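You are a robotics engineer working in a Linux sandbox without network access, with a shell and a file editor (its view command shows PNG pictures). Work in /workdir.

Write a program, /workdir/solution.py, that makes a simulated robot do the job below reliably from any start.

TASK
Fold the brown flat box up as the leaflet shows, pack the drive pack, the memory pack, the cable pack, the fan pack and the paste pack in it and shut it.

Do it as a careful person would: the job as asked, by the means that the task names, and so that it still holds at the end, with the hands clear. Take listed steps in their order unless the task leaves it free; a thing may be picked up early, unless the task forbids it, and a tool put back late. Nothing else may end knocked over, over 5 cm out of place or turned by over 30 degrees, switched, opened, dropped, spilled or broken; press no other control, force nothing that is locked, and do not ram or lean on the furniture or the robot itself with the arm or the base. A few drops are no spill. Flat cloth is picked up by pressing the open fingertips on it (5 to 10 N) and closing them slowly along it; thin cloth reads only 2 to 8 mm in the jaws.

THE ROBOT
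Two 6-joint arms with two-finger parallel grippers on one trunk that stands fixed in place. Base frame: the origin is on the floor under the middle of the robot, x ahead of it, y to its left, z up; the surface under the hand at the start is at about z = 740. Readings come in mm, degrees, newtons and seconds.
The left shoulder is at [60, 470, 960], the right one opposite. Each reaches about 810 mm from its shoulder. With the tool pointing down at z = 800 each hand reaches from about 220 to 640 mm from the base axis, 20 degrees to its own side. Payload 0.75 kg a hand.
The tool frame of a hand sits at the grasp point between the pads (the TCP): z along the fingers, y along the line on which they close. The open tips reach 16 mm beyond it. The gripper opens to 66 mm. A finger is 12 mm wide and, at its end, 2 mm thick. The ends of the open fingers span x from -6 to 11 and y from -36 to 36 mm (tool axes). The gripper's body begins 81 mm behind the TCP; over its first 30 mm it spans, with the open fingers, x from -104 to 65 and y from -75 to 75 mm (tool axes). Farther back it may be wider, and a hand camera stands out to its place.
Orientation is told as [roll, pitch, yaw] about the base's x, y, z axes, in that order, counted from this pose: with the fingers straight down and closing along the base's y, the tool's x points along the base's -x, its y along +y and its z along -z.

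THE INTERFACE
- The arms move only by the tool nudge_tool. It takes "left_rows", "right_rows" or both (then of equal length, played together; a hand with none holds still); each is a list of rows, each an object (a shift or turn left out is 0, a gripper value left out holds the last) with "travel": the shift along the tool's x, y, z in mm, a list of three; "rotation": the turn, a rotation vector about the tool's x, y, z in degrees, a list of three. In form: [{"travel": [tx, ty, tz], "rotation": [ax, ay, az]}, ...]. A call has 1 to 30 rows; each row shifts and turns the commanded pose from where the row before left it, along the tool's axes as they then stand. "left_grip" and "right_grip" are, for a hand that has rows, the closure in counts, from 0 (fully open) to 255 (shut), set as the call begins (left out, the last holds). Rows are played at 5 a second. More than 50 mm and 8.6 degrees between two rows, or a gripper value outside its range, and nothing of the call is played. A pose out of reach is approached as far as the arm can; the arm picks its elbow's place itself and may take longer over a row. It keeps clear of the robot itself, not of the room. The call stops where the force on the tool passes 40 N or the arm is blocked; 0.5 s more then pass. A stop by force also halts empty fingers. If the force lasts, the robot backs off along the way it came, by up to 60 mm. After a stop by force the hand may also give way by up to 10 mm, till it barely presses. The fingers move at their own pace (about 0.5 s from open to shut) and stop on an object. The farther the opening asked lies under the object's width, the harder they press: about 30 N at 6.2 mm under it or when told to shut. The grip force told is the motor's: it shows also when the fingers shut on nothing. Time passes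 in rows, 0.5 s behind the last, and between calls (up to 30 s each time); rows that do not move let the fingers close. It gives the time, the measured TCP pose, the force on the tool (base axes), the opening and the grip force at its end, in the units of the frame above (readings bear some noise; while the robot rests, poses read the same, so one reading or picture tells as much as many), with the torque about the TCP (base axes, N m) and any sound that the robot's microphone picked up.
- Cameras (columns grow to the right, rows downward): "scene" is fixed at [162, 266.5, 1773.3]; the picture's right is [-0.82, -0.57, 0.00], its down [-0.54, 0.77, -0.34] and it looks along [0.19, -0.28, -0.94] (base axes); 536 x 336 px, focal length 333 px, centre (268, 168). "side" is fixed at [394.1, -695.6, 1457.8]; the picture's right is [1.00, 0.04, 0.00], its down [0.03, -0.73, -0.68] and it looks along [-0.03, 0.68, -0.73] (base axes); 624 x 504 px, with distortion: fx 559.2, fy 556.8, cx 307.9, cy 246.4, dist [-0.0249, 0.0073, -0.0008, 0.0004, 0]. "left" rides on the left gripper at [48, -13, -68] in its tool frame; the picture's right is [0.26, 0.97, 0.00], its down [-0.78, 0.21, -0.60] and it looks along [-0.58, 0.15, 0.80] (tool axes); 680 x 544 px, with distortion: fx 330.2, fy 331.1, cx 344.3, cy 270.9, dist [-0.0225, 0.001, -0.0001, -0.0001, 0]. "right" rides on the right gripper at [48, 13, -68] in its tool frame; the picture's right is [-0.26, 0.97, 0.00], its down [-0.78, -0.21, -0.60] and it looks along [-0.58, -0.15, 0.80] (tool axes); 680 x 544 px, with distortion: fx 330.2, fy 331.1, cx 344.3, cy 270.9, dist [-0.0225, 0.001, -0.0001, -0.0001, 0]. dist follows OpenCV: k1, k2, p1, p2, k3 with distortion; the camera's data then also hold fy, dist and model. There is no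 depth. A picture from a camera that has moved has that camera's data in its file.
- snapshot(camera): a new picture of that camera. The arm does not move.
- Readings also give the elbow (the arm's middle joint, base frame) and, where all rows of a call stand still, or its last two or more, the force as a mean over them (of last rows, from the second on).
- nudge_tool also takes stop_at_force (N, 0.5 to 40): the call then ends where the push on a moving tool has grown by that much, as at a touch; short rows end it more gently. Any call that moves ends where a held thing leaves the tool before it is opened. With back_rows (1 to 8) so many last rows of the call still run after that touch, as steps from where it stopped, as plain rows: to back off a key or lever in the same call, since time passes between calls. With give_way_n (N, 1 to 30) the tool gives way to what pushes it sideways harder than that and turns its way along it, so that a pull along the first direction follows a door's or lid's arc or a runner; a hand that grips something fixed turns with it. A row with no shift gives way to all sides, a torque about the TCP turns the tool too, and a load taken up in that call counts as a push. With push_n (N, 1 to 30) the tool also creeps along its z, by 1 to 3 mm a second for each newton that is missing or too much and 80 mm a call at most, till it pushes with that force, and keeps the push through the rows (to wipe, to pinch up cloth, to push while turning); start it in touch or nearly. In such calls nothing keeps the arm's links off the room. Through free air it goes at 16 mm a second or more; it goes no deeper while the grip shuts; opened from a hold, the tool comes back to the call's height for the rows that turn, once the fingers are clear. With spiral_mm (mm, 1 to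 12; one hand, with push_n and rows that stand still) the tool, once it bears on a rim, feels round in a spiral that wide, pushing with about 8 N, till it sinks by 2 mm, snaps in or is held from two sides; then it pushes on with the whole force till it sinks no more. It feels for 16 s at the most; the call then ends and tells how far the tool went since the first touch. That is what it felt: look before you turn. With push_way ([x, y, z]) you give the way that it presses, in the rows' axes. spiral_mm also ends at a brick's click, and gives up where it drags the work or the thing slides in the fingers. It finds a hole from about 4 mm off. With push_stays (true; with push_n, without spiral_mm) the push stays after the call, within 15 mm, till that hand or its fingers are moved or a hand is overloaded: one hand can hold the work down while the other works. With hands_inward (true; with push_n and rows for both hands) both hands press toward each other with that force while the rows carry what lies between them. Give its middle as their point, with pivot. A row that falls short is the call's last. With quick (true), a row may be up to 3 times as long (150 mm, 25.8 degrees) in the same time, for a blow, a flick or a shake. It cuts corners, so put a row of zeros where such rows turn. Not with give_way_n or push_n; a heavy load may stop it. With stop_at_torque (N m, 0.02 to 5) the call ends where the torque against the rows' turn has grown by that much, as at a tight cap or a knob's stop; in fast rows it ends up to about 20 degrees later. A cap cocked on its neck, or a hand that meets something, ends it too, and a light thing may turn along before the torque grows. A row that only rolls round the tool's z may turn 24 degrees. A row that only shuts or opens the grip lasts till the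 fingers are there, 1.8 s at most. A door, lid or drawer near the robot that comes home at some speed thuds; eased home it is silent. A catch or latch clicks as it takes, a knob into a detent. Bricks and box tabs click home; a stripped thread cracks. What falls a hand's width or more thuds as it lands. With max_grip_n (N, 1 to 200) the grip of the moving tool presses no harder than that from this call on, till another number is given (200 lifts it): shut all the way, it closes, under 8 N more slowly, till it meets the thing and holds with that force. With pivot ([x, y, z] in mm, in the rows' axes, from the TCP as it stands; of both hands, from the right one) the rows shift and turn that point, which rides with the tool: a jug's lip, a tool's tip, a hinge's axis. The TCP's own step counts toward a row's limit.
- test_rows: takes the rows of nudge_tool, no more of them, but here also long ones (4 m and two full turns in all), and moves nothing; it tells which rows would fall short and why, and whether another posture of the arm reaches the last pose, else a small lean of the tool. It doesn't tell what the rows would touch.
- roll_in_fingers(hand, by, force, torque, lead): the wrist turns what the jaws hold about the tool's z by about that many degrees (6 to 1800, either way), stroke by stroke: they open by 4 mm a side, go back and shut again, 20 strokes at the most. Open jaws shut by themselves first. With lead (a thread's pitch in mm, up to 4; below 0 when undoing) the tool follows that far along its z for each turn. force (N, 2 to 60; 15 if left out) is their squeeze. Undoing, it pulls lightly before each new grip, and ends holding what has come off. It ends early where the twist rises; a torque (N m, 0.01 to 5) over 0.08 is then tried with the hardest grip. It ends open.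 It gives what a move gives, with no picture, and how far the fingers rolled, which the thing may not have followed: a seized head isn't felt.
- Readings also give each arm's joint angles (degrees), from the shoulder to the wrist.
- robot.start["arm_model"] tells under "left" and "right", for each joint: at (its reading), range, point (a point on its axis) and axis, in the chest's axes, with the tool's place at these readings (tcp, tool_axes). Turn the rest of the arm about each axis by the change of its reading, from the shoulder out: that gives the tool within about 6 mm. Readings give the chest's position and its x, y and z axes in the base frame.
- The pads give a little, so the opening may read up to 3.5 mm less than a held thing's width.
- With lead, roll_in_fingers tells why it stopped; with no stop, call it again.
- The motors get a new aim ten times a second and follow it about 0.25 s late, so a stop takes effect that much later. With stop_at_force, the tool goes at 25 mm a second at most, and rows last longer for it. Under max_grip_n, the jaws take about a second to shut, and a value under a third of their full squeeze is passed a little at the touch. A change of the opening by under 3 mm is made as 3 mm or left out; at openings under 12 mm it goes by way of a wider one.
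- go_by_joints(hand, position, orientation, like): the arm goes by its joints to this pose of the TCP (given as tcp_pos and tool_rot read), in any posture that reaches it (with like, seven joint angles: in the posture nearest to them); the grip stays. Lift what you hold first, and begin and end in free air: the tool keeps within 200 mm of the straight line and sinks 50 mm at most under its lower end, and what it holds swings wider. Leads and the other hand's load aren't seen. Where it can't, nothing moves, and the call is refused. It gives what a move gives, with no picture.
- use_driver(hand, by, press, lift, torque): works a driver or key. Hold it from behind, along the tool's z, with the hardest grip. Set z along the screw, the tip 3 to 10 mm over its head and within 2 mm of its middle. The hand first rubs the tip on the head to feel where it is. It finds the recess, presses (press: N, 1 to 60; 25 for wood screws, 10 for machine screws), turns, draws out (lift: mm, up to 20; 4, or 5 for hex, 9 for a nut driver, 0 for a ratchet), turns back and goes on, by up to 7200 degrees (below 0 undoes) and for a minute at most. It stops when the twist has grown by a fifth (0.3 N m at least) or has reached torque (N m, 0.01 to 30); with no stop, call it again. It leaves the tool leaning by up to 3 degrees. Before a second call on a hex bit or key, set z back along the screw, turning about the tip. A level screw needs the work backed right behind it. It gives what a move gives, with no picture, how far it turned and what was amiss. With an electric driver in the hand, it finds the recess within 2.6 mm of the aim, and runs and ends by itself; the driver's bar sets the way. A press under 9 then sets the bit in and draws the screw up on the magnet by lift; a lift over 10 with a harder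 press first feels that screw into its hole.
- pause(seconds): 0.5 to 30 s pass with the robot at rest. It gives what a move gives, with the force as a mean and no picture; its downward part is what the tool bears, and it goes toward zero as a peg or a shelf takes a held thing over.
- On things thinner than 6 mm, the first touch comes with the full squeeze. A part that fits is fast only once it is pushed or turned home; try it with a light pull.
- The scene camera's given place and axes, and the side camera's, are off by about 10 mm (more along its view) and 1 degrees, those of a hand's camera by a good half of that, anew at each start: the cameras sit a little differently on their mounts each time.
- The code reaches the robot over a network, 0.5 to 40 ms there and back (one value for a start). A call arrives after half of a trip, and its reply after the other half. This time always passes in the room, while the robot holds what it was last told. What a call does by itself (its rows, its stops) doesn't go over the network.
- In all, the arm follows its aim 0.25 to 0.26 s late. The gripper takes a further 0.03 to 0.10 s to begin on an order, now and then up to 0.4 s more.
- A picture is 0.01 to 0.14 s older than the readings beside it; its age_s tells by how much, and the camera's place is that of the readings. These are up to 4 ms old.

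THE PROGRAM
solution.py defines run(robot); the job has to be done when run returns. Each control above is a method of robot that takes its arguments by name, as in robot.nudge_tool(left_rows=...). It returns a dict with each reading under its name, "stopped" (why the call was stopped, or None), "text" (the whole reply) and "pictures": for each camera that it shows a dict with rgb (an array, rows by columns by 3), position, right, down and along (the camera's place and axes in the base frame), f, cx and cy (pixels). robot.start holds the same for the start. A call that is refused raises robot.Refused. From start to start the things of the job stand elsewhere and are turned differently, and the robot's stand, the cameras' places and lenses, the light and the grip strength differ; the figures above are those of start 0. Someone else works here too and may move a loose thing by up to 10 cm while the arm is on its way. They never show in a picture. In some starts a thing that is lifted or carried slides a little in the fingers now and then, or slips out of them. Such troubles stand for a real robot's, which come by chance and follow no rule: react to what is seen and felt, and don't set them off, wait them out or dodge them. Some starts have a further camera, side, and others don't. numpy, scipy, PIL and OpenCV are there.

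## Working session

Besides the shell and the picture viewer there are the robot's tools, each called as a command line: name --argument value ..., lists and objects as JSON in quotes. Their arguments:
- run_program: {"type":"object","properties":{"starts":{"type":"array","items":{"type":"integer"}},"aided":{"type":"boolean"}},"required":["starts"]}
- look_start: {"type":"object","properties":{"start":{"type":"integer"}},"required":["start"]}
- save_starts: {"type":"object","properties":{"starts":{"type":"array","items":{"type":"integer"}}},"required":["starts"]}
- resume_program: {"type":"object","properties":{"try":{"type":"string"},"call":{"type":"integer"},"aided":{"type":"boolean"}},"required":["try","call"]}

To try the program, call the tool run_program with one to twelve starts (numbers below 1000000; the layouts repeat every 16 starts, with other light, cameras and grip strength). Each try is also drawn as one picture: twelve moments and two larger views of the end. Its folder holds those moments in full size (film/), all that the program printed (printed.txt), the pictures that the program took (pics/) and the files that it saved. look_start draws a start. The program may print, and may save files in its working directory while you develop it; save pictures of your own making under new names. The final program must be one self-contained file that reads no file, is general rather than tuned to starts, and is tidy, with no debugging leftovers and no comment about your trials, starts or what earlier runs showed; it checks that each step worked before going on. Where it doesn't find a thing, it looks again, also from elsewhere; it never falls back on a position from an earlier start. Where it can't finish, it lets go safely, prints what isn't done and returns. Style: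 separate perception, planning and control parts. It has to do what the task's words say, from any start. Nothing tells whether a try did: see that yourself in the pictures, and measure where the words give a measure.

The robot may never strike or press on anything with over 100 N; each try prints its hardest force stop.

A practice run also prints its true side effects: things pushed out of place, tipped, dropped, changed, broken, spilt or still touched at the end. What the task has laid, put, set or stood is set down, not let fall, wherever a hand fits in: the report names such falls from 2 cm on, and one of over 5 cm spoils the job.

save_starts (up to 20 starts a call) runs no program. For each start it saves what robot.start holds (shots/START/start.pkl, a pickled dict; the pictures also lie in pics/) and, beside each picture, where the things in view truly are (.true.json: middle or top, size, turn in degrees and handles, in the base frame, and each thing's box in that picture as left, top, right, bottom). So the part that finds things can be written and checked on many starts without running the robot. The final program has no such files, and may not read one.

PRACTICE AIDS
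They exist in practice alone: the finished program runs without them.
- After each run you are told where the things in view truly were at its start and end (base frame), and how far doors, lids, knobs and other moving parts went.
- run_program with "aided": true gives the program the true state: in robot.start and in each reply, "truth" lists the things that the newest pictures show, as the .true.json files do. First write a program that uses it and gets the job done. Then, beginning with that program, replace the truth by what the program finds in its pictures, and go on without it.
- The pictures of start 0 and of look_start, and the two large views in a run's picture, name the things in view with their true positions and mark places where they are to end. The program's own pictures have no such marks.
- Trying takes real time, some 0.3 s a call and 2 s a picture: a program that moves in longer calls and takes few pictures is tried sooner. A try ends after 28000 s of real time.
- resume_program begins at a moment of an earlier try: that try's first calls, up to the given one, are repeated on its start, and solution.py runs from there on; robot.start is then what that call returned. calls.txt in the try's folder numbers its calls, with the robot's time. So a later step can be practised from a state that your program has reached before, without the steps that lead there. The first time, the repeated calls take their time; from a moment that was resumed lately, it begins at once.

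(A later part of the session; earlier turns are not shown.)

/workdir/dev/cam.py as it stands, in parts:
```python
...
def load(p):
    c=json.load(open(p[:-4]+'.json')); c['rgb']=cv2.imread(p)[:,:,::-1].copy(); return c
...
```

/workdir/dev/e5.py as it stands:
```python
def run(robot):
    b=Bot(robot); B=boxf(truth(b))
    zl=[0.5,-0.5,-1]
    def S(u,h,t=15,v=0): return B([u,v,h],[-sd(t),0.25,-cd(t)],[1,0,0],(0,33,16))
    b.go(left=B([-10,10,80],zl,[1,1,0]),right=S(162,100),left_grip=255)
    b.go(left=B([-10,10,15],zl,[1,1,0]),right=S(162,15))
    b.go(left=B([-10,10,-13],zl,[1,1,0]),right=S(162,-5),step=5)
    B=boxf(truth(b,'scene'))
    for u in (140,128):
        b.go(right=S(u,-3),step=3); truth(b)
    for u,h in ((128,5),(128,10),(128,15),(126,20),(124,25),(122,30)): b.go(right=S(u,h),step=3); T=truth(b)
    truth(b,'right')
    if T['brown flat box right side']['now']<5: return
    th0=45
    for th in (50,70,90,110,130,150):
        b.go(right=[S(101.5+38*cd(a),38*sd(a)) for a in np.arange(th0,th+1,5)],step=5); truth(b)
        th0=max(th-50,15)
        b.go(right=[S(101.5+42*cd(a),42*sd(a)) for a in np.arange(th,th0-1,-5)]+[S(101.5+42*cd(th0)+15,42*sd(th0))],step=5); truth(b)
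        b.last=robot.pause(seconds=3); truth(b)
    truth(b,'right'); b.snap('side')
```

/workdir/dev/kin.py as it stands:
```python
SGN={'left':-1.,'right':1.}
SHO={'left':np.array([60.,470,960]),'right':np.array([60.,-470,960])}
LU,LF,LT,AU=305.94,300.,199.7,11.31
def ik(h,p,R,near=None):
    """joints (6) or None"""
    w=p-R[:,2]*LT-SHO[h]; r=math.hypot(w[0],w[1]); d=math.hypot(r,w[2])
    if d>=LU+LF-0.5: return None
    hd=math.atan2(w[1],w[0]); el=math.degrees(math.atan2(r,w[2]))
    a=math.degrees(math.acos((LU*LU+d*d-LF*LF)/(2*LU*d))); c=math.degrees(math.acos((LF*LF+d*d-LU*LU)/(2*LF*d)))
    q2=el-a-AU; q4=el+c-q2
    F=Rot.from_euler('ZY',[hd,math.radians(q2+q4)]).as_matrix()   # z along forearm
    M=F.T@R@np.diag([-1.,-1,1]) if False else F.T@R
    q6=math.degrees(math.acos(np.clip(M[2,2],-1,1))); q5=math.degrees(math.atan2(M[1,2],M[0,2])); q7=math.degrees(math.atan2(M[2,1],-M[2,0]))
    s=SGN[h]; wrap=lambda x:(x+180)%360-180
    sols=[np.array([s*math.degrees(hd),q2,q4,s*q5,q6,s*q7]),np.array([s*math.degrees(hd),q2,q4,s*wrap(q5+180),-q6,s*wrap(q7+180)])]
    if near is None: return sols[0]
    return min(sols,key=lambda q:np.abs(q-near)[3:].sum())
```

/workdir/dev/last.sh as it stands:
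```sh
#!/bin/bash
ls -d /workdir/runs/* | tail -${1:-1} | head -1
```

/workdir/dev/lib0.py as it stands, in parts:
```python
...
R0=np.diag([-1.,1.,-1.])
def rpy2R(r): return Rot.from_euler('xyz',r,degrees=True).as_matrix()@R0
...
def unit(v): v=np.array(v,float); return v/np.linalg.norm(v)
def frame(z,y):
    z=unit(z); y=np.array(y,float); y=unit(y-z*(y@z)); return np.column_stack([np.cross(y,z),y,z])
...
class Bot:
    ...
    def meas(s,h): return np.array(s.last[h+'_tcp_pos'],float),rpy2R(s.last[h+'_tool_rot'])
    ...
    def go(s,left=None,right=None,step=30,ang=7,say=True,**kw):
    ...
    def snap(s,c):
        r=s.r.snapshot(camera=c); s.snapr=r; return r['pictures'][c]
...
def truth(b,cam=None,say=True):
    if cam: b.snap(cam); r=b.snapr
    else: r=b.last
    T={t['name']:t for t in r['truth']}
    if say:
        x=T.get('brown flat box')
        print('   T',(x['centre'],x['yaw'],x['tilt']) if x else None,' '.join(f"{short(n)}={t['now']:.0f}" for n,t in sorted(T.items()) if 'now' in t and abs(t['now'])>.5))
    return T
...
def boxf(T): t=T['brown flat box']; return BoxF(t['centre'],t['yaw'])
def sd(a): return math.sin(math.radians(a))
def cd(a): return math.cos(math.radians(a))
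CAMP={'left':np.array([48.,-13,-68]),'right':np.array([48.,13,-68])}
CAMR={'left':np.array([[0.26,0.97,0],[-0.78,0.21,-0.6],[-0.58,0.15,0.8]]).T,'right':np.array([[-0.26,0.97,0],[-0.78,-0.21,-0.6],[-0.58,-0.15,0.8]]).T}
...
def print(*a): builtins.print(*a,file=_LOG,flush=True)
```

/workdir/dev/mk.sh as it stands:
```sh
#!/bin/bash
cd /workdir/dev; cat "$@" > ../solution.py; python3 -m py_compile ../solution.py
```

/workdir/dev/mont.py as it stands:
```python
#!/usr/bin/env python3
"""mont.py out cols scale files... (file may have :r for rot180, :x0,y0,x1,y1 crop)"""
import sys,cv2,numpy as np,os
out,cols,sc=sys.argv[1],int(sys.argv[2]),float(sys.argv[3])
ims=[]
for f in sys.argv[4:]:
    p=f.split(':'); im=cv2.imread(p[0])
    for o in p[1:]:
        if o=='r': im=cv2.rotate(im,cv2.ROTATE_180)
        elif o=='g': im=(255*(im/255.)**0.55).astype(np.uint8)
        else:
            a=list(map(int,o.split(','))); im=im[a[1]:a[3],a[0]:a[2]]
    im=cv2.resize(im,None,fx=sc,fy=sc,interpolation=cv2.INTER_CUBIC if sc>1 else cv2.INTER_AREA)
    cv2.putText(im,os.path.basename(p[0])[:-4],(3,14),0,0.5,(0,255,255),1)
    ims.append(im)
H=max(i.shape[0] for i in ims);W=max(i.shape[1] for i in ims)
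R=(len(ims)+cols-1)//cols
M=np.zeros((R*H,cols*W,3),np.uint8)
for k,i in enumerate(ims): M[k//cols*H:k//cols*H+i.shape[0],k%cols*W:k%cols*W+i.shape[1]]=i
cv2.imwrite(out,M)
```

```bash
cd $(/workdir/dev/last.sh); cat log.txt | paste - - | cut -c1-170; ../../dev/mont.py /workdir/v/a.png 4 0.7 $(ls pics/*_right.png | tail -2) $(ls pics/*_side.png | tail -1)
```

```text
   T ([352.0, -67.0, 741.0], -30.0, 0) 	l [345 -43 833] e [-1  2  0] F [-5  6  2] w 0 
r [ 464 -138  868] e [-1  1  4] F [-1 -1  3] w 66 	l [346 -44 770] e [0 1 2] F [-2  4  3] w 0 
r [ 466 -136  784] e [1 3 6] F [1 0 4] w 66 	l [350 -50 757] e [ 4 -6 17] F [-5  8 17] w 0 
r [ 466 -138  763] e [1 2 5] F [-1 -1  4] w 66 	   T ([356.0, -74.0, 741.0], -29.0, 0) 
r [ 466 -138  762] e [14 -5  2] F [11  4  1] w 66 	   T ([356.0, -74.0, 741.0], -29.0, 0) 
r [ 463 -141  762] e [ 22 -13   2] F [15  4 -1] w 66 	   T ([355.0, -75.0, 741.0], -30.0, 0) 
r [ 460 -144  762] e [ 19 -16  -6] F [14  3 -5] w 66 	   T ([353.0, -76.0, 741.0], -31.0, 0) 
r [ 459 -144  765] e [ 18 -16  -8] F [15  3 -6] w 66 	   T ([352.0, -76.0, 741.0], -31.0, 0) Rside=4
r [ 458 -145  769] e [ 17 -17  -9] F [13  0 -7] w 66 	   T ([352.0, -76.0, 741.0], -31.0, 0) Rside=7
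r [ 457 -146  773] e [ 18 -19 -10] F [15  3 -8] w 66 	   T ([351.0, -77.0, 741.0], -32.0, 0) Rside=11
r [ 435 -124  778] e [ -2   1 -10] F [ 8  5 -6] w 66 	   T ([351.0, -77.0, 741.0], -32.0, 0) 
r [ 436 -125  784] e [  0   0 -10] F [ 8  5 -4] w 66 	   T ([351.0, -77.0, 741.0], -32.0, 0) 
   T ([351.0, -77.0, 741.0], -32.0, 0) 	
```

```bash
cd /workdir/dev && python3 - <<'E'
s=open('e5.py').read()
s=s.replace("left=B([-10,10,-13]","left=B([-10,10,-18]")
s=s.replace("for u in (140,128):","for u in (135,105):")
s=s.replace("((128,5),(128,10),(128,15),(126,20),(124,25),(122,30))","((105,15),(104,25),(100,35),(96,42))")
s=s.replace("if T['brown flat box right side']['now']<5: return\n    th0=45","if T['brown flat box right side']['now']<5: return\n    b.go(right=S(140,50)); b.go(right=S(175,50)); b.go(right=S(175,10)); T=truth(b); th0=15\n    if T['brown flat box right side']['now']<10: return")
open('e5.py','w').write(s)
E
./mk.sh lib0.py kin.py e5.py
```

```text
(no output)
```

run_program --starts '[9]' --aided true

```text
start 9: the program ran to its end; ended at 85 s after 34 calls; force stops 0; side effects: flat box is still touched; picture: runs/009_start9/film.png
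truly, at the start (base frame, mm): brown flat box middle [352.0, -67.0, 741.0], turned -30.0 degrees; drive pack middle [336.0, 301.0, 748.0], turned 61.0 degrees; brown flat box inside top [353.0, -65.0, 743.0], turned -30.0 degrees; memory pack middle [304.0, 440.0, 748.0], turned -161.0 degrees; cable pack middle [449.0, -309.0, 749.0], turned -64.0 degrees; fan pack middle [292.0, -436.0, 749.0], turned -108.0 degrees; paste pack middle [483.0, 374.0, 749.0], turned 91.0 degrees; brown flat box left back ear middle [296.0, 95.0, 741.0], turned to 0.0 degrees (shut 90.0, open 0.0); brown flat box left lid wing middle [361.0, 187.0, 741.0], turned to 0.0 degrees (shut 90.0, open 0.0); brown flat box front wall middle [295.0, -165.0, 741.0], turned to -0.0 degrees (shut 90.0, open 0.0); brown flat box wall top middle [281.0, -191.0, 741.0], turned to -0.0 degrees (shut 90.0, open 0.0); brown flat box inner wall middle [266.0, -216.0, 741.0], turned to -0.0 degrees (shut 90.0, open 0.0); brown flat box back wall middle [408.0, 32.0, 741.0], turned to -0.0 degrees (shut 90.0, open 0.0); brown flat box lid middle [462.0, 125.0, 741.0], turned to 0.0 degrees (shut 90.0, open 0.0); brown flat box right front ear middle [407.0, -228.0, 741.0], turned to -0.0 degrees (shut 90.0, open 0.0); brown flat box left side middle [240.0, -3.0, 741.0], turned to 0.0 degrees (shut 90.0, open 0.0)
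truly, at the end (base frame, mm): brown flat box middle [349.0, -80.0, 741.0], turned -33.0 degrees; drive pack middle [336.0, 301.0, 748.0], turned 61.0 degrees; brown flat box inside top [350.0, -78.0, 743.0], turned -33.0 degrees; memory pack middle [304.0, 440.0, 748.0], turned -161.0 degrees; cable pack middle [449.0, -309.0, 749.0], turned -64.0 degrees; fan pack middle [292.0, -436.0, 749.0], turned -108.0 degrees; paste pack middle [483.0, 374.0, 749.0], turned 91.0 degrees; brown flat box right side middle [453.0, -147.0, 756.0], turned to 31.7 degrees (shut 90.0, open 0.0); brown flat box back wall middle [410.0, 15.0, 741.0], turned to 0.0 degrees (shut 90.0, open 0.0); brown flat box left side middle [241.0, -10.0, 742.0], turned to 0.0 degrees (shut 90.0, open 0.0); brown flat box right back ear middle [514.0, -53.0, 755.0], turned to 0.0 degrees (shut 90.0, open 0.0); brown flat box front wall middle [288.0, -175.0, 742.0], turned to 0.0 degrees (shut 90.0, open 0.0); brown flat box right front ear middle [392.0, -242.0, 755.0], turned to 0.0 degrees (shut 90.0, open 0.0); brown flat box left back ear middle [302.0, 84.0, 742.0], turned to 0.0 degrees (shut 90.0, open 0.0); brown flat box wall top middle [271.0, -200.0, 742.0], turned to -0.0 degrees (shut 90.0, open 0.0); brown flat box left front ear middle [180.0, -105.0, 742.0], turned to 0.0 degrees (shut 90.0, open 0.0)
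truly, parts that move: brown flat box left back ear turns from 90 (shut) to 0 (open) degrees: 0 at the start, 0 to 0 on the way, 0 at the end; brown flat box left lid wing turns from 90 (shut) to 0 (open) degrees: 0 at the start, 0 to 0 on the way, 0 at the end; brown flat box front wall turns from 90 (shut) to 0 (open) degrees: -0 at the start, -0 to -0 on the way, 0 at the end; brown flat box wall top turns from 90 (shut) to 0 (open) degrees: -0 at the start, -0 to -0 on the way, -0 at the end; brown flat box inner wall turns from 90 (shut) to 0 (open) degrees: -0 at the start, -0 to -0 on the way, -0 at the end; brown flat box back wall turns from 90 (shut) to 0 (open) degrees: -0 at the start, -0 to -0 on the way, 0 at the end; brown flat box lid turns from 90 (shut) to 0 (open) degrees: 0 at the start, 0 to 0 on the way, 0 at the end; brown flat box right front ear turns from 90 (shut) to 0 (open) degrees: -0 at the start, -0 to -0 on the way, 0 at the end
```

```bash
cd $(/workdir/dev/last.sh); cat log.txt | paste - - | cut -c1-170; ../../dev/mont.py /workdir/v/a.png 4 0.7 $(ls pics/*_right.png | tail -2) $(ls pics/*_side.png | tail -1)
```

```text
   T ([352.0, -67.0, 741.0], -30.0, 0) 	l [346 -44 834] e [0 1 1] F [-4  5  2] w 0 
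r [ 464 -139  866] e [-1  1  3] F [-4 -3  2] w 66 	l [347 -45 772] e [1 0 4] F [-1  2  3] w 0 
r [ 467 -137  784] e [2 2 6] F [1 0 4] w 66 	l [351 -52 757] e [ 5 -7 22] F [-6  9 20] w 0 
r [ 468 -138  764] e [2 1 6] F [0 0 4] w 66 	   T ([357.0, -75.0, 741.0], -29.0, 0) 
r [ 465 -141  762] e [17 -8  2] F [16  4 -1] w 66 	   T ([356.0, -76.0, 741.0], -30.0, 0) 
r [ 458 -146  761] e [ 37 -28   1] F [20  1 -1] w 66 	   T ([352.0, -78.0, 741.0], -32.0, 0) 
r [ 454 -148  771] e [ 33 -31  -7] F [17 -1 -7] w 66 	   T ([349.0, -79.0, 741.0], -33.0, 0) Rside=10
r [ 452 -147  780] e [ 31 -30  -9] F [16 -2 -7] w 66 	   T ([349.0, -79.0, 741.0], -33.0, 0) Rside=20
r [ 447 -145  791] e [ 30 -29  -7] F [15 -3 -4] w 66 	   T ([348.0, -79.0, 741.0], -33.0, 0) Rside=33
r [ 442 -140  800] e [ 28 -27  -5] F [13 -2 -2] w 66 	   T ([348.0, -79.0, 741.0], -33.0, 0) Rside=44
   T ([348.0, -79.0, 741.0], -33.0, 0) Rside=44	r [ 453 -135  815] e [ 1 -1  2] F [-8 -5  0] w 66 
r [ 482 -151  816] e [-1  1  3] F [-8 -4  2] w 66 	r [ 483 -151  777] e [0 1 4] F [-3 -1  2] w 66 
   T ([349.0, -79.0, 741.0], -33.0, 0) Rside=17	r [ 447 -135  781] e [  7  -7 -11] F [11  5 -8] w 66 
   T ([349.0, -79.0, 741.0], -33.0, 0) Rside=39	r [ 467 -141  776] e [0 2 3] F [-8 -5  3] w 66 
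   T ([349.0, -79.0, 741.0], -33.0, 0) Rside=19	   T ([349.0, -79.0, 741.0], -33.0, 0) Rside=19
r [ 443 -134  791] e [ 13 -12  -8] F [14  5 -6] w 66 	   T ([349.0, -80.0, 741.0], -33.0, 0) Rside=49
r [ 466 -141  780] e [0 1 3] F [-8 -4  3] w 66 	   T ([349.0, -80.0, 741.0], -33.0, 0) Rside=23
   T ([349.0, -80.0, 741.0], -33.0, 0) Rside=23	r [ 432 -129  794] e [ 14 -13  -7] F [13  4 -4] w 66 
   T ([349.0, -80.0, 741.0], -33.0, 0) Rside=63	r [ 459 -137  792] e [-1  2  2] F [-7 -5  2] w 66 
   T ([349.0, -80.0, 741.0], -33.0, 0) Rside=31	   T ([349.0, -80.0, 741.0], -33.0, 0) Rside=31
r [ 438 -130  807] e [ 31 -20   8] F [15  0  6] w 66 	   T ([349.0, -80.0, 741.0], -33.0, 0) Rside=58
r [ 449 -132  802] e [-1  1  3] F [-8 -4  2] w 66 	   T ([349.0, -80.0, 741.0], -33.0, 0) Rside=32
   T ([349.0, -80.0, 741.0], -33.0, 0) Rside=32	r [ 397 -106  784] e [ 0 -2 -8] F [ 7  4 -4] w 66 
   T ([349.0, -80.0, 741.0], -33.0, 0) Rside=32	r [ 436 -126  806] e [-2  1  2] F [-8 -5  1] w 66 
   T ([349.0, -80.0, 741.0], -33.0, 0) Rside=32	   T ([349.0, -80.0, 741.0], -33.0, 0) Rside=32
r [ 391 -100  781] e [ 2  0 -1] F [5 4 0] w 66 	   T ([349.0, -80.0, 741.0], -33.0, 0) Rside=32
r [ 423 -119  803] e [-2  1 -1] F [-5 -4  0] w 66 	   T ([349.0, -80.0, 741.0], -33.0, 0) Rside=32
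   T ([349.0, -80.0, 741.0], -33.0, 0) Rside=32	   T ([349.0, -80.0, 741.0], -33.0, 0) Rside=32
```

```bash
cd /workdir/dev && cat >> lib0.py <<'E'
def servo(b,h,pose,n=2,gain=0.9,lim=50,**kw):
    """go to pose, then lean the command further to make up for the arm's give"""
    for i in range(n):
        e=pose[0]-b.meas(h)[0]
        off=b.cmd[h][0]+gain*e-pose[0]
        off*=min(1,lim/max(np.linalg.norm(off),1e-6))
        b.go(**{h:(pose[0]+off,pose[1])},step=10,say=(i==n-1),**kw)
E
cat > e6.py <<'E'
def run(robot):
    b=Bot(robot); B=boxf(truth(b,'right'))
    def S(u,h,t=15,v=-20): return B([u,v,h],[-sd(t),0.25,-cd(t)],[1,0,0],(0,33,16))
    def A(a,r=34): return S(101.5+r*cd(a),r*sd(a),t=15 if a<90 else 15-(a-90)*0.4)
    b.go(right=[S(165,60),S(165,10)]); now=32
    for th in (80,100,120,140,160):
        b.go(right=[A(a) for a in np.arange(now-10,th+1,10)],step=10,say=False); servo(b,'right',A(th)); truth(b)
        if th==120: b.last=robot.pause(seconds=10); truth(b)
        b.go(right=[A(a) for a in np.arange(th,th-71,-10)],step=10,say=False); now=truth(b)['brown flat box right side']['now']
        b.last=robot.pause(seconds=10); truth(b)
    truth(b,'right'); b.snap('side')
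E
./mk.sh lib0.py kin.py e6.py; tail -3 ../runs/009_start9/calls.txt
```

```text
32 84.5 s pause
33 84.5 s snapshot
34 84.5 s snapshot
```

resume_program --try "009_start9" --call 34 --aided true

```text
start 9: the program ran to its end; ended at 182 s after 30 calls; force stops 0; side effects: flat box is still touched; picture: runs/010_start9/film.png
truly, at the start (base frame, mm): brown flat box middle [352.0, -67.0, 741.0], turned -30.0 degrees; drive pack middle [336.0, 301.0, 748.0], turned 61.0 degrees; brown flat box inside top [353.0, -65.0, 743.0], turned -30.0 degrees; memory pack middle [304.0, 440.0, 748.0], turned -161.0 degrees; cable pack middle [449.0, -309.0, 749.0], turned -64.0 degrees; fan pack middle [292.0, -436.0, 749.0], turned -108.0 degrees; paste pack middle [483.0, 374.0, 749.0], turned 91.0 degrees; brown flat box left back ear middle [296.0, 95.0, 741.0], turned to 0.0 degrees (shut 90.0, open 0.0); brown flat box left lid wing middle [361.0, 187.0, 741.0], turned to 0.0 degrees (shut 90.0, open 0.0); brown flat box front wall middle [295.0, -165.0, 741.0], turned to -0.0 degrees (shut 90.0, open 0.0); brown flat box wall top middle [281.0, -191.0, 741.0], turned to -0.0 degrees (shut 90.0, open 0.0); brown flat box inner wall middle [266.0, -216.0, 741.0], turned to -0.0 degrees (shut 90.0, open 0.0); brown flat box back wall middle [408.0, 32.0, 741.0], turned to -0.0 degrees (shut 90.0, open 0.0); brown flat box lid middle [462.0, 125.0, 741.0], turned to 0.0 degrees (shut 90.0, open 0.0); brown flat box right front ear middle [407.0, -228.0, 741.0], turned to -0.0 degrees (shut 90.0, open 0.0); brown flat box left side middle [240.0, -3.0, 741.0], turned to 0.0 degrees (shut 90.0, open 0.0)
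truly, at the end (base frame, mm): brown flat box middle [349.0, -80.0, 741.0], turned -33.0 degrees; drive pack middle [336.0, 301.0, 748.0], turned 61.0 degrees; brown flat box inside top [350.0, -79.0, 743.0], turned -33.0 degrees; memory pack middle [304.0, 440.0, 748.0], turned -161.0 degrees; cable pack middle [449.0, -309.0, 749.0], turned -64.0 degrees; fan pack middle [292.0, -436.0, 749.0], turned -108.0 degrees; paste pack middle [483.0, 374.0, 749.0], turned 91.0 degrees; brown flat box right side middle [439.0, -138.0, 768.0], turned to 78.9 degrees (shut 90.0, open 0.0); brown flat box back wall middle [411.0, 15.0, 741.0], turned to 0.0 degrees (shut 90.0, open 0.0); brown flat box right front ear middle [378.0, -233.0, 767.0], turned to -1.4 degrees (shut 90.0, open 0.0); brown flat box left side middle [242.0, -10.0, 742.0], turned to 0.0 degrees (shut 90.0, open 0.0); brown flat box front wall middle [287.0, -175.0, 741.0], turned to -0.0 degrees (shut 90.0, open 0.0); brown flat box right back ear middle [500.0, -44.0, 767.0], turned to -1.4 degrees (shut 90.0, open 0.0); brown flat box left back ear middle [303.0, 84.0, 742.0], turned to 0.0 degrees (shut 90.0, open 0.0); brown flat box wall top middle [271.0, -200.0, 742.0], turned to -0.0 degrees (shut 90.0, open 0.0); brown flat box left front ear middle [181.0, -105.0, 742.0], turned to 0.0 degrees (shut 90.0, open 0.0)
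truly, parts that move: brown flat box left back ear turns from 90 (shut) to 0 (open) degrees: 0 at the start, 0 to 0 on the way, 0 at the end; brown flat box left lid wing turns from 90 (shut) to 0 (open) degrees: 0 at the start, 0 to 0 on the way, 0 at the end; brown flat box front wall turns from 90 (shut) to 0 (open) degrees: -0 at the start, -0 to -0 on the way, -0 at the end; brown flat box wall top turns from 90 (shut) to 0 (open) degrees: -0 at the start, -0 to -0 on the way, -0 at the end; brown flat box inner wall turns from 90 (shut) to 0 (open) degrees: -0 at the start, -0 to -0 on the way, -0 at the end; brown flat box back wall turns from 90 (shut) to 0 (open) degrees: -0 at the start, -0 to -0 on the way, 0 at the end; brown flat box lid turns from 90 (shut) to 0 (open) degrees: 0 at the start, 0 to 0 on the way, 0 at the end; brown flat box right front ear turns from 90 (shut) to 0 (open) degrees: -0 at the start, -1.4 to -0 on the way, -1.4 at the end
```

```bash
cd $(/workdir/dev/last.sh); cat log.txt | paste - - | cut -c1-170; ../../dev/mont.py /workdir/v/a.png 4 0.7 $(ls pics/*_right.png | tail -1) $(ls pics/*_side.png | tail -1)
```

```text
   T ([349.0, -80.0, 741.0], -33.0, 0) Rside=32	r [ 454 -175  781] e [4 1 8] F [1 1 3] w 66 
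r [ 403 -149  794] e [ 11 -13 -11] F [ 11   4 -10] w 66 	   T ([349.0, -80.0, 741.0], -33.0, 0) Rside=78
   T ([349.0, -80.0, 741.0], -33.0, 0) Rside=39	   T ([349.0, -80.0, 741.0], -33.0, 0) Rside=38
r [ 392 -140  793] e [ 16 -14  -8] F [12  2 -8] w 66 	   T ([349.0, -80.0, 741.0], -33.0, 0) Rside=100
   T ([349.0, -80.0, 741.0], -33.0, 0) Rside=50	   T ([349.0, -80.0, 741.0], -33.0, 0) Rside=50
r [ 379 -129  785] e [ 18 -14  -5] F [ 8  2 -5] w 66 	   T ([349.0, -80.0, 741.0], -33.0, 0) Rside=127
   T ([349.0, -80.0, 741.0], -33.0, 0) Rside=132	   T ([349.0, -80.0, 741.0], -33.0, 0) Rside=78
   T ([349.0, -80.0, 741.0], -33.0, 0) Rside=78	  !! ['right hand out of reach, approached as far as the arm can: row 2 (row 2: joint 6 at its end (1 is at the shoulder);
r [ 379 -126  776] e [ 32 -19   5] F [ 7 -1  2] w 66 	   T ([349.0, -80.0, 741.0], -33.0, 0) Rbear=-1 Rfear=-1 Rside=135
   T ([349.0, -80.0, 741.0], -33.0, 0) Rbear=-1 Rfear=-1 Rside=78	   T ([349.0, -80.0, 741.0], -33.0, 0) Rbear=-1 Rfear=-1 Rside=78
  !! ['right hand out of reach, approached as far as the arm can: row 9 (row 9: joint 6 at its end (1 is at the shoulder); short by 4.0 mm and 2.0 degrees)']	  !! ['right
r [ 383 -128  772] e [ 55 -36  33] F [ 5 -2  5] w 66 	   T ([349.0, -80.0, 741.0], -33.0, 0) Rbear=-1 Rfear=-1 Rside=135
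   T ([349.0, -80.0, 741.0], -33.0, 0) Rbear=-1 Rfear=-1 Rside=79	   T ([349.0, -80.0, 741.0], -33.0, 0) Rbear=-1 Rfear=-1 Rside=79
   T ([349.0, -80.0, 741.0], -33.0, 0) Rbear=-1 Rfear=-1 Rside=79	
```

```bash
cd /workdir/dev && cat >> kin.py <<'E'
def _rz(a): c,s=math.cos(a),math.sin(a); return np.array([[c,-s,0],[s,c,0],[0,0,1.]])
def _ry(a): c,s=math.cos(a),math.sin(a); return np.array([[c,0,s],[0,1.,0],[-s,0,c]])
def fk(h,q,full=False):
    s=SGN[h]; a=np.radians(q)
    A=_rz(s*a[0]); U=A@_ry(a[1]); el=SHO[h]+U@np.array([60.,0,300]); F=U@_ry(a[2]); w=el+F[:,2]*LF
    G=F@_rz(s*a[3]); H=G@_ry(a[4]); R=H@_rz(s*a[5]); p=w+R[:,2]*LT
    if not full: return p,R
    ax=np.array([s*A[:,2],A[:,1],A[:,1],s*F[:,2],G[:,1],s*R[:,2]]); pt=np.array([SHO[h],SHO[h],el,w,w,w])
    return p,R,ax,pt
def jac(h,q):
    p,R,ax,pt=fk(h,q,True)
    return np.vstack([np.cross(ax,p-pt).T/1000,ax.T])
def joints(r,h): q=r[h+'_joint angles']; return np.array(q[:2]+q[3:],float)
E
cat > e7.py <<'E'
def run(robot):
    b=Bot(robot); B=boxf(truth(b)); rng=np.random.default_rng(int(B.o[0])); D=[]
    b.go(left=([300,400,1000],R0),right=([300,-400,1000],R0))
    for h in ('left','right'):
        s=-SGN[h]; q=ik(h,*b.cmd[h]); home=q.copy()
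        for n in range(25):
            for tr in range(3000):
                p=np.array([rng.uniform(280,520),s*rng.uniform(-100,260),rng.uniform(800,900)])
                z=unit([rng.uniform(-.5,.8),-s*rng.uniform(-.5,.9),-1]); a=rng.uniform(0,6.28)
                R=frame(z,[math.cos(a),math.sin(a),0]); q1=ik(h,p,R)
                if n==24: q1=home
                if q1 is None or q1[1]>62 or q1[2]<25 or not 20<q1[4]<115 or abs(q1[3])>100 or abs(q1[5])>165 or abs(q1[5]-q[5])>170: continue
                c=p+R@CAMP[h]; d=R@CAMR[h][:,2]+0.35*-(R@CAMR[h][:,1])
                if n<24:
                    if d[2]>-.6: continue
                    g=B.R.T@(c+d*(740-c[2])/d[2]-B.o)
                    if abs(g[0])>130 or not -170<g[1]<300: continue
                k=int(max(np.abs(q1-q).max()/5,3))+1
                P=[fk(h,q+(q1-q)*i/k) for i in range(1,k+1)]
                bad=False
                for pp,RR in P:
                    for o in ([0,75,-81],[0,-75,-81],[-104,0,-90],[65,0,-68],[0,36,16],[0,-36,16]):
                        w=pp+RR@np.array(o,float)
                        if w[2]<770 or (w[0]<215 and w[2]<870) or w[0]>590+(w[2]-740)*.5: bad=True
                if not bad: break
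            q0=q; q=q1
            r=b.go(**{h:P},step=45,ang=8,say=False)
            if n<24: pic=b.snap(h)
            D.append(dict(h=h,qc=q.copy(),q0=q0,cmd=b.cmd[h],r={k:v for k,v in r.items() if k not in('pictures',)},pic=pic if n<24 else None))
    for d in D:
        if d['pic']: d['pic']=dict(d['pic']); d['pic']['png']=cv2.imencode('.png',d['pic'].pop('rgb'))[1]
    pickle.dump(D,open('cal.pkl','wb'))
E
./mk.sh lib0.py kin.py e7.py; python3 - <<'E'
exec(open('lib0.py').read().split('import builtins')[0]); exec(open('kin.py').read())
for h in SGN:
    q=np.array([30,20,80,25,60,-40.]); print(ik(h,*fk(h,q)))
E
```

```text
[ 30.          20.00001801  79.99974197  24.99994144  60.00021753
 -39.99988287]
[ 30.          20.00001801  79.99974197  24.99994144  60.00021753
 -39.99988287]
```

run_program --starts '[10,5,23]' --aided true

```text
start 10: the program ran to its end; ended at 225 s after 102 calls; force stops 0; side effects: none; picture: runs/011_start10/film.png
truly, at the start (base frame, mm): brown flat box middle [450.0, -73.0, 741.0], turned -13.0 degrees; drive pack middle [549.0, 376.0, 748.0], turned -85.0 degrees; brown flat box inside top [450.0, -71.0, 743.0], turned -13.0 degrees; memory pack middle [345.0, 483.0, 748.0], turned 148.0 degrees; cable pack middle [417.0, -312.0, 749.0], turned -65.0 degrees; fan pack middle [313.0, -335.0, 749.0], turned 57.0 degrees; paste pack middle [476.0, 483.0, 749.0], turned -65.0 degrees; brown flat box left front ear middle [300.0, -154.0, 741.0], turned to -0.0 degrees (shut 90.0, open 0.0); brown flat box left side middle [325.0, -44.0, 741.0], turned to 0.0 degrees (shut 90.0, open 0.0); brown flat box left lid wing middle [384.0, 172.0, 741.0], turned to 0.0 degrees (shut 90.0, open 0.0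); brown flat box left back ear middle [350.0, 65.0, 741.0], turned to 0.0 degrees (shut 90.0, open 0.0); brown flat box front wall middle [425.0, -183.0, 741.0], turned to -0.0 degrees (shut 90.0, open 0.0); brown flat box wall top middle [418.0, -212.0, 741.0], turned to -0.0 degrees (shut 90.0, open 0.0); brown flat box lid middle [498.0, 143.0, 741.0], turned to 0.0 degrees (shut 90.0, open 0.0); brown flat box inner wall middle [412.0, -241.0, 741.0], turned to -0.0 degrees (shut 90.0, open 0.0); brown flat box back wall middle [475.0, 38.0, 741.0], turned to -0.0 degrees (shut 90.0, open 0.0)
truly, at the end (base frame, mm): brown flat box middle [450.0, -73.0, 741.0], turned -13.0 degrees; drive pack middle [549.0, 376.0, 748.0], turned -85.0 degrees; brown flat box inside top [450.0, -71.0, 743.0], turned -13.0 degrees; memory pack middle [345.0, 483.0, 748.0], turned 148.0 degrees; cable pack middle [417.0, -312.0, 749.0], turned -65.0 degrees; fan pack middle [313.0, -335.0, 749.0], turned 57.0 degrees; paste pack middle [476.0, 483.0, 749.0], turned -65.0 degrees; brown flat box inner wall middle [412.0, -241.0, 741.0], turned to -0.0 degrees (shut 90.0, open 0.0); brown flat box wall top middle [418.0, -212.0, 741.0], turned to -0.0 degrees (shut 90.0, open 0.0); brown flat box left lid wing middle [384.0, 172.0, 741.0], turned to 0.0 degrees (shut 90.0, open 0.0); brown flat box left front ear middle [300.0, -154.0, 741.0], turned to -0.0 degrees (shut 90.0, open 0.0); brown flat box front wall middle [425.0, -183.0, 741.0], turned to -0.0 degrees (shut 90.0, open 0.0); brown flat box lid flap middle [521.0, 244.0, 741.0], turned to 0.0 degrees (shut 90.0, open 0.0); yellow lead middle [366.0, 701.0, 743.0]; brown flat box right front ear middle [550.0, -211.0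, 741.0], turned to -0.0 degrees (shut 90.0, open 0.0); yellow plug middle [494.0, 659.0, 746.0], turned -90.0 degrees
truly, parts that move: brown flat box left front ear turns from 90 (shut) to 0 (open) degrees: -0 at the start, -0 to -0 on the way, -0 at the end; brown flat box left side turns from 90 (shut) to 0 (open) degrees: 0 at the start, 0 to 0 on the way, 0 at the end; brown flat box left lid wing turns from 90 (shut) to 0 (open) degrees: 0 at the start, 0 to 0 on the way, 0 at the end; brown flat box left back ear turns from 90 (shut) to 0 (open) degrees: 0 at the start, 0 to 0 on the way, 0 at the end; brown flat box front wall turns from 90 (shut) to 0 (open) degrees: -0 at the start, -0 to -0 on the way, -0 at the end; brown flat box wall top turns from 90 (shut) to 0 (open) degrees: -0 at the start, -0 to -0 on the way, -0 at the end; brown flat box lid turns from 90 (shut) to 0 (open) degrees: 0 at the start, 0 to 0 on the way, 0 at the end; brown flat box inner wall turns from 90 (shut) to 0 (open) degrees: -0 at the start, -0 to -0 on the way, -0 at the end

start 5: the program ran to its end; ended at 232 s after 104 calls; force stops 0; side effects: none; picture: runs/011_start5/film.png
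truly, at the start (base frame, mm): brown flat box middle [406.0, -84.0, 741.0], turned 2.0 degrees; drive pack middle [571.0, 293.0, 748.0], turned -98.0 degrees; brown flat box inside top [406.0, -83.0, 743.0], turned 2.0 degrees; memory pack middle [321.0, 487.0, 748.0], turned -166.0 degrees; cable pack middle [466.0, -355.0, 749.0], turned 71.0 degrees; fan pack middle [361.0, -370.0, 749.0], turned 34.0 degrees; paste pack middle [540.0, 454.0, 749.0], turned -137.0 degrees; brown flat box left side middle [278.0, -89.0, 741.0], turned to 0.0 degrees (shut 90.0, open 0.0); brown flat box back wall middle [402.0, 29.0, 741.0], turned to -0.0 degrees (shut 90.0, open 0.0); brown flat box left back ear middle [274.0, 23.0, 741.0], turned to 0.0 degrees (shut 90.0, open 0.0); brown flat box front wall middle [411.0, -198.0, 741.0], turned to -0.0 degrees (shut 90.0, open 0.0); brown flat box left front ear middle [283.0, -202.0, 741.0], turned to -0.0 degrees (shut 90.0, open 0.0); brown flat box wall top middle [412.0, -227.0, 741.0], turned to -0.0 degrees (shut 90.0, open 0.0); brown flat box left lid wing middle [280.0, 136.0, 741.0], turned to 0.0 degrees (shut 90.0, open 0.0); brown flat box lid middle [398.0, 137.0, 741.0], turned to 0.0 degrees (shut 90.0, open 0.0); brown flat box inner wall middle [413.0, -257.0, 741.0], turned to -0.0 degrees (shut 90.0, open 0.0)
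truly, at the end (base frame, mm): brown flat box middle [406.0, -84.0, 741.0], turned 2.0 degrees; drive pack middle [571.0, 293.0, 748.0], turned -98.0 degrees; brown flat box inside top [406.0, -83.0, 743.0], turned 2.0 degrees; memory pack middle [321.0, 487.0, 748.0], turned -166.0 degrees; cable pack middle [466.0, -355.0, 749.0], turned 71.0 degrees; fan pack middle [361.0, -370.0, 749.0], turned 34.0 degrees; paste pack middle [540.0, 454.0, 749.0], turned -137.0 degrees; brown flat box inner wall middle [413.0, -257.0, 741.0], turned to -0.0 degrees (shut 90.0, open 0.0); brown flat box lid flap middle [394.0, 240.0, 741.0], turned to 0.0 degrees (shut 90.0, open 0.0); brown flat box left front ear middle [283.0, -202.0, 741.0], turned to -0.0 degrees (shut 90.0, open 0.0); brown flat box wall top middle [412.0, -227.0, 741.0], turned to -0.0 degrees (shut 90.0, open 0.0); brown flat box front wall middle [411.0, -198.0, 741.0], turned to -0.0 degrees (shut 90.0, open 0.0); brown flat box left lid wing middle [280.0, 136.0, 741.0], turned to 0.0 degrees (shut 90.0, open 0.0); brown flat box lid middle [398.0, 137.0, 741.0], turned to 0.0 degrees (shut 90.0, open 0.0); yellow lead middle [366.0, 701.0, 743.0]; brown flat box left side middle [278.0, -89.0, 741.0], turned to 0.0 degrees (shut 90.0, open 0.0)
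truly, parts that move: brown flat box left side turns from 90 (shut) to 0 (open) degrees: 0 at the start, 0 to 0 on the way, 0 at the end; brown flat box back wall turns from 90 (shut) to 0 (open) degrees: -0 at the start, -0 to -0 on the way, -0 at the end; brown flat box left back ear turns from 90 (shut) to 0 (open) degrees: 0 at the start, 0 to 0 on the way, 0 at the end; brown flat box front wall turns from 90 (shut) to 0 (open) degrees: -0 at the start, -0 to -0 on the way, -0 at the end; brown flat box left front ear turns from 90 (shut) to 0 (open) degrees: -0 at the start, -0 to -0 on the way, -0 at the end; brown flat box wall top turns from 90 (shut) to 0 (open) degrees: -0 at the start, -0 to -0 on the way, -0 at the end; brown flat box left lid wing turns from 90 (shut) to 0 (open) degrees: 0 at the start, 0 to 0 on the way, 0 at the end; brown flat box lid turns from 90 (shut) to 0 (open) degrees: 0 at the start, 0 to 0 on the way, 0 at the end

start 23: the program ran to its end; ended at 234 s after 110 calls; force stops 0; side effects: none; picture: runs/011_start23/film.png
truly, at the start (base frame, mm): brown flat box middle [439.0, -99.0, 741.0], turned 3.0 degrees; drive pack middle [583.0, 351.0, 748.0], turned -17.0 degrees; brown flat box inside top [439.0, -97.0, 743.0], turned 3.0 degrees; memory pack middle [423.0, 327.0, 748.0], turned -133.0 degrees; cable pack middle [607.0, -329.0, 749.0], turned -16.0 degrees; fan pack middle [461.0, -379.0, 749.0], turned -83.0 degrees; paste pack middle [405.0, 466.0, 749.0], turned 15.0 degrees; brown flat box lid middle [428.0, 122.0, 741.0], turned to 0.0 degrees (shut 90.0, open 0.0); brown flat box lid flap middle [423.0, 225.0, 741.0], turned to 0.0 degrees (shut 90.0, open 0.0); brown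 flat box left lid wing middle [311.0, 120.0, 741.0], turned to 0.0 degrees (shut 90.0, open 0.0); brown flat box back wall middle [434.0, 14.0, 741.0], turned to -0.0 degrees (shut 90.0, open 0.0); brown flat box right lid wing middle [546.0, 131.0, 741.0], turned to 0.0 degrees (shut 90.0, open 0.0); brown flat box left back ear middle [306.0, 7.0, 741.0], turned to 0.0 degrees (shut 90.0, open 0.0); brown flat box left side middle [311.0, -105.0, 741.0], turned to 0.0 degrees (shut 90.0, open 0.0); brown flat box right back ear middle [562.0, 20.0, 741.0], turned to 0.0 degrees (shut 90.0, open 0.0); brown flat box left front ear middle [317.0, -218.0, 741.0], turned to -0.0 degrees (shut 90.0, open 0.0)
truly, at the end (base frame, mm): brown flat box middle [439.0, -99.0, 741.0], turned 3.0 degrees; drive pack middle [583.0, 351.0, 748.0], turned -17.0 degrees; brown flat box inside top [439.0, -97.0, 743.0], turned 3.0 degrees; memory pack middle [423.0, 327.0, 748.0], turned -133.0 degrees; cable pack middle [607.0, -329.0, 749.0], turned -16.0 degrees; fan pack middle [461.0, -379.0, 749.0], turned -83.0 degrees; paste pack middle [405.0, 466.0, 749.0], turned 15.0 degrees; brown flat box left front ear middle [317.0, -218.0, 741.0], turned to -0.0 degrees (shut 90.0, open 0.0); brown flat box inner wall middle [448.0, -271.0, 741.0], turned to -0.0 degrees (shut 90.0, open 0.0); brown flat box lid flap middle [423.0, 225.0, 741.0], turned to 0.0 degrees (shut 90.0, open 0.0); brown flat box wall top middle [446.0, -242.0, 741.0], turned to -0.0 degrees (shut 90.0, open 0.0); brown flat box front wall middle [445.0, -212.0, 741.0], turned to -0.0 degrees (shut 90.0, open 0.0); yellow lead middle [416.0, 651.0, 743.0]; brown flat box left lid wing middle [311.0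, 120.0, 741.0], turned to 0.0 degrees (shut 90.0, open 0.0); brown flat box left side middle [311.0, -105.0, 741.0], turned to 0.0 degrees (shut 90.0, open 0.0); brown flat box lid middle [428.0, 122.0, 741.0], turned to 0.0 degrees (shut 90.0, open 0.0)
truly, parts that move: brown flat box lid turns from 90 (shut) to 0 (open) degrees: 0 at the start, 0 to 0 on the way, 0 at the end; brown flat box lid flap turns from 90 (shut) to 0 (open) degrees: 0 at the start, 0 to 0 on the way, 0 at the end; brown flat box left lid wing turns from 90 (shut) to 0 (open) degrees: 0 at the start, 0 to 0 on the way, 0 at the end; brown flat box back wall turns from 90 (shut) to 0 (open) degrees: -0 at the start, -0 to -0 on the way, -0 at the end; brown flat box right lid wing turns from 90 (shut) to 0 (open) degrees: 0 at the start, 0 to 0 on the way, 0 at the end; brown flat box left back ear turns from 90 (shut) to 0 (open) degrees: 0 at the start, 0 to 0 on the way, 0 at the end; brown flat box left side turns from 90 (shut) to 0 (open) degrees: 0 at the start, 0 to 0 on the way, 0 at the end; brown flat box right back ear turns from 90 (shut) to 0 (open) degrees: 0 at the start, 0 to 0 on the way, 0 at the end
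```

```bash
cd /workdir
cat > t6.py <<'E'
import pickle,numpy as np
exec(open('dev/lib0.py').read().split('import builtins')[0]); exec(open('dev/kin.py').read())
np.set_printoptions(precision=2,suppress=True,linewidth=160)
for run in ('011_start10','011_start5','011_start23'):
    print(open(f'runs/{run}/log.txt').read()[:300])
    D=pickle.load(open(f'runs/{run}/cal.pkl','rb'))
    for h in SGN:
        E=[];T=[];S=[];M=[]
        for d in D:
            if d['h']!=h: continue
            r=d['r']; q=ik(h,np.array(r[h+'_tcp_pos']),rpy2R(r[h+'_tool_rot']),joints(r,h))
            M.append(q-joints(r,h))
            E.append(d['qc']-q); S.append(np.sign(d['qc']-d['q0']))
            T.append(-jac(h,q).T@np.r_[r[h+'_force'],r[h+'_wrist_torque']])
        E,T,S=map(np.array,(E,T,S))
        print(run,h,'ik-vs-read',np.abs(M).max(0))
        for j in range(6):
            A=np.c_[S[:,j],np.ones(len(S))]; c=np.linalg.lstsq(A,E[:,j],rcond=None)[0]
            k=np.polyfit(np.radians(E[:,j]),T[:,j],1)
            print('  j',j,'lag',c,'res %.2f'%np.std(E[:,j]-A@c),'kp',k,'res %.2f'%np.std(T[:,j]-np.polyval(k,np.radians(E[:,j]))))
E
python3 t6.py
```

```text
   T ([450.0, -73.0, 741.0], -13.0, 0) 
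l [ 300  398 1001] e [ 0 -2  1] F [ 7 -3  3] w 66 
r [ 301 -398  998] e [ 1  2 -2] F [6 2 2] w 66 

011_start10 left ik-vs-read [0.07 0.18 0.18 0.23 0.15 0.23]
  j 0 lag [0.11 0.06] res 0.19 kp [53.27  0.1 ] res 0.74
  j 1 lag [ 0.74 -0.37] res 0.15 kp [33.12 -0.24] res 0.88
  j 2 lag [ 0.53 -0.01] res 0.30 kp [209.17  -0.04] res 1.06
  j 3 lag [ 0.24 -0.16] res 0.33 kp [11.99 -0.02] res 0.30
  j 4 lag [ 0.28 -0.07] res 0.26 kp [-82.39  -0.45] res 1.36
  j 5 lag [0.25 0.28] res 0.32 kp [0.61 0.  ] res 0.06
011_start10 right ik-vs-read [0.06 0.22 0.36 0.17 0.18 0.17]
  j 0 lag [ 0.06 -0.  ] res 0.10 kp [84.22 -0.05] res 0.72
  j 1 lag [ 0.65 -0.58] res 0.32 kp [17.65 -0.29] res 0.60
  j 2 lag [0.19 0.4 ] res 0.49 kp [62.   -0.83] res 2.35
  j 3 lag [ 0.28 -0.33] res 0.27 kp [10.45  0.11] res 0.15
  j 4 lag [ 0.29 -0.36] res 0.34 kp [103.79   0.33] res 1.66
  j 5 lag [0.05 0.19] res 0.36 kp [-2.44  0.03] res 0.05
   T ([406.0, -84.0, 741.0], 2.0, 0) 
l [301 398 998] e [ 1 -2 -2] F [ 6 -3  2] w 66 
r [ 302 -399 1000] e [2 1 0] F [7 2 1] w 66 

011_start5 left ik-vs-read [0.05 0.27 0.37 0.17 0.23 0.3 ]
  j 0 lag [ 0.15 -0.16] res 0.10 kp [-102.99   -0.33] res 0.75
  j 1 lag [ 0.59 -0.7 ] res 0.38 kp [12.08 -0.73] res 0.70
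  j 2 lag [0.13 0.6 ] res 0.45 kp [56.05 -1.23] res 2.47
  j 3 lag [0.22 0.22] res 0.37 kp [0.82 0.01] res 0.20
  j 4 lag [ 0.17 -0.4 ] res 0.38 kp [117.48   0.38] res 1.90
  j 5 lag [ 0.15 -0.45] res 0.29 kp [ 0.16 -0.  ] res 0.04
011_start5 right ik-vs-read [0.06 0.19 0.25 0.27 0.15 0.16]
  j 0 lag [ 0.07 -0.04] res 0.16 kp [-15.33  -0.16] res 0.87
  j 1 lag [ 0.72 -0.31] res 0.33 kp [-23.18  -0.95] res 0.60
  j 2 lag [0.38 0.26] res 0.35 kp [236.97  -1.2 ] res 2.03
  j 3 lag [ 0.15 -0.31] res 0.39 kp [15.05  0.09] res 0.18
  j 4 lag [ 0.15 -0.27] res 0.25 kp [-67.1   -0.19] res 2.11
  j 5 lag [0.19 0.06] res 0.35 kp [1.52 0.  ] res 0.06
   T ([439.0, -99.0, 741.0], 3.0, 0) 
l [ 302  398 1000] e [ 2 -2  0] F [ 5 -2  0] w 66 
r [ 302 -402  999] e [ 2 -2 -1] F [6 2 2] w 66 

011_start23 left ik-vs-read [0.06 0.23 0.33 0.2  0.24 0.19]
  j 0 lag [0.03 0.01] res 0.17 kp [-11.26  -0.2 ] res 0.64
  j 1 lag [ 0.57 -0.28] res 0.44 kp [-11.19  -0.57] res 0.50
  j 2 lag [0.33 0.15] res 0.41 kp [155.28  -0.67] res 1.75
  j 3 lag [0.22 0.02] res 0.37 kp [15.22  0.03] res 0.16
  j 4 lag [ 0.28 -0.25] res 0.32 kp [-42.76  -0.37] res 1.77
  j 5 lag [ 0.15 -0.17] res 0.39 kp [0.33 0.  ] res 0.05
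011_start23 right ik-vs-read [0.06 0.18 0.3  0.21 0.23 0.28]
  j 0 lag [0.04 0.05] res 0.13 kp [-77.8    0.13] res 0.72
  j 1 lag [ 0.67 -0.33] res 0.28 kp [ 0.94 -0.8 ] res 0.54
  j 2 lag [0.4  0.09] res 0.29 kp [238.06  -0.67] res 1.53
  j 3 lag [ 0.17 -0.29] res 0.34 kp [-3.36 -0.06] res 0.18
  j 4 lag [ 0.26 -0.11] res 0.29 kp [-62.14  -0.29] res 1.77
  j 5 lag [0.24 0.21] res 0.32 kp [0.55 0.  ] res 0.04
```

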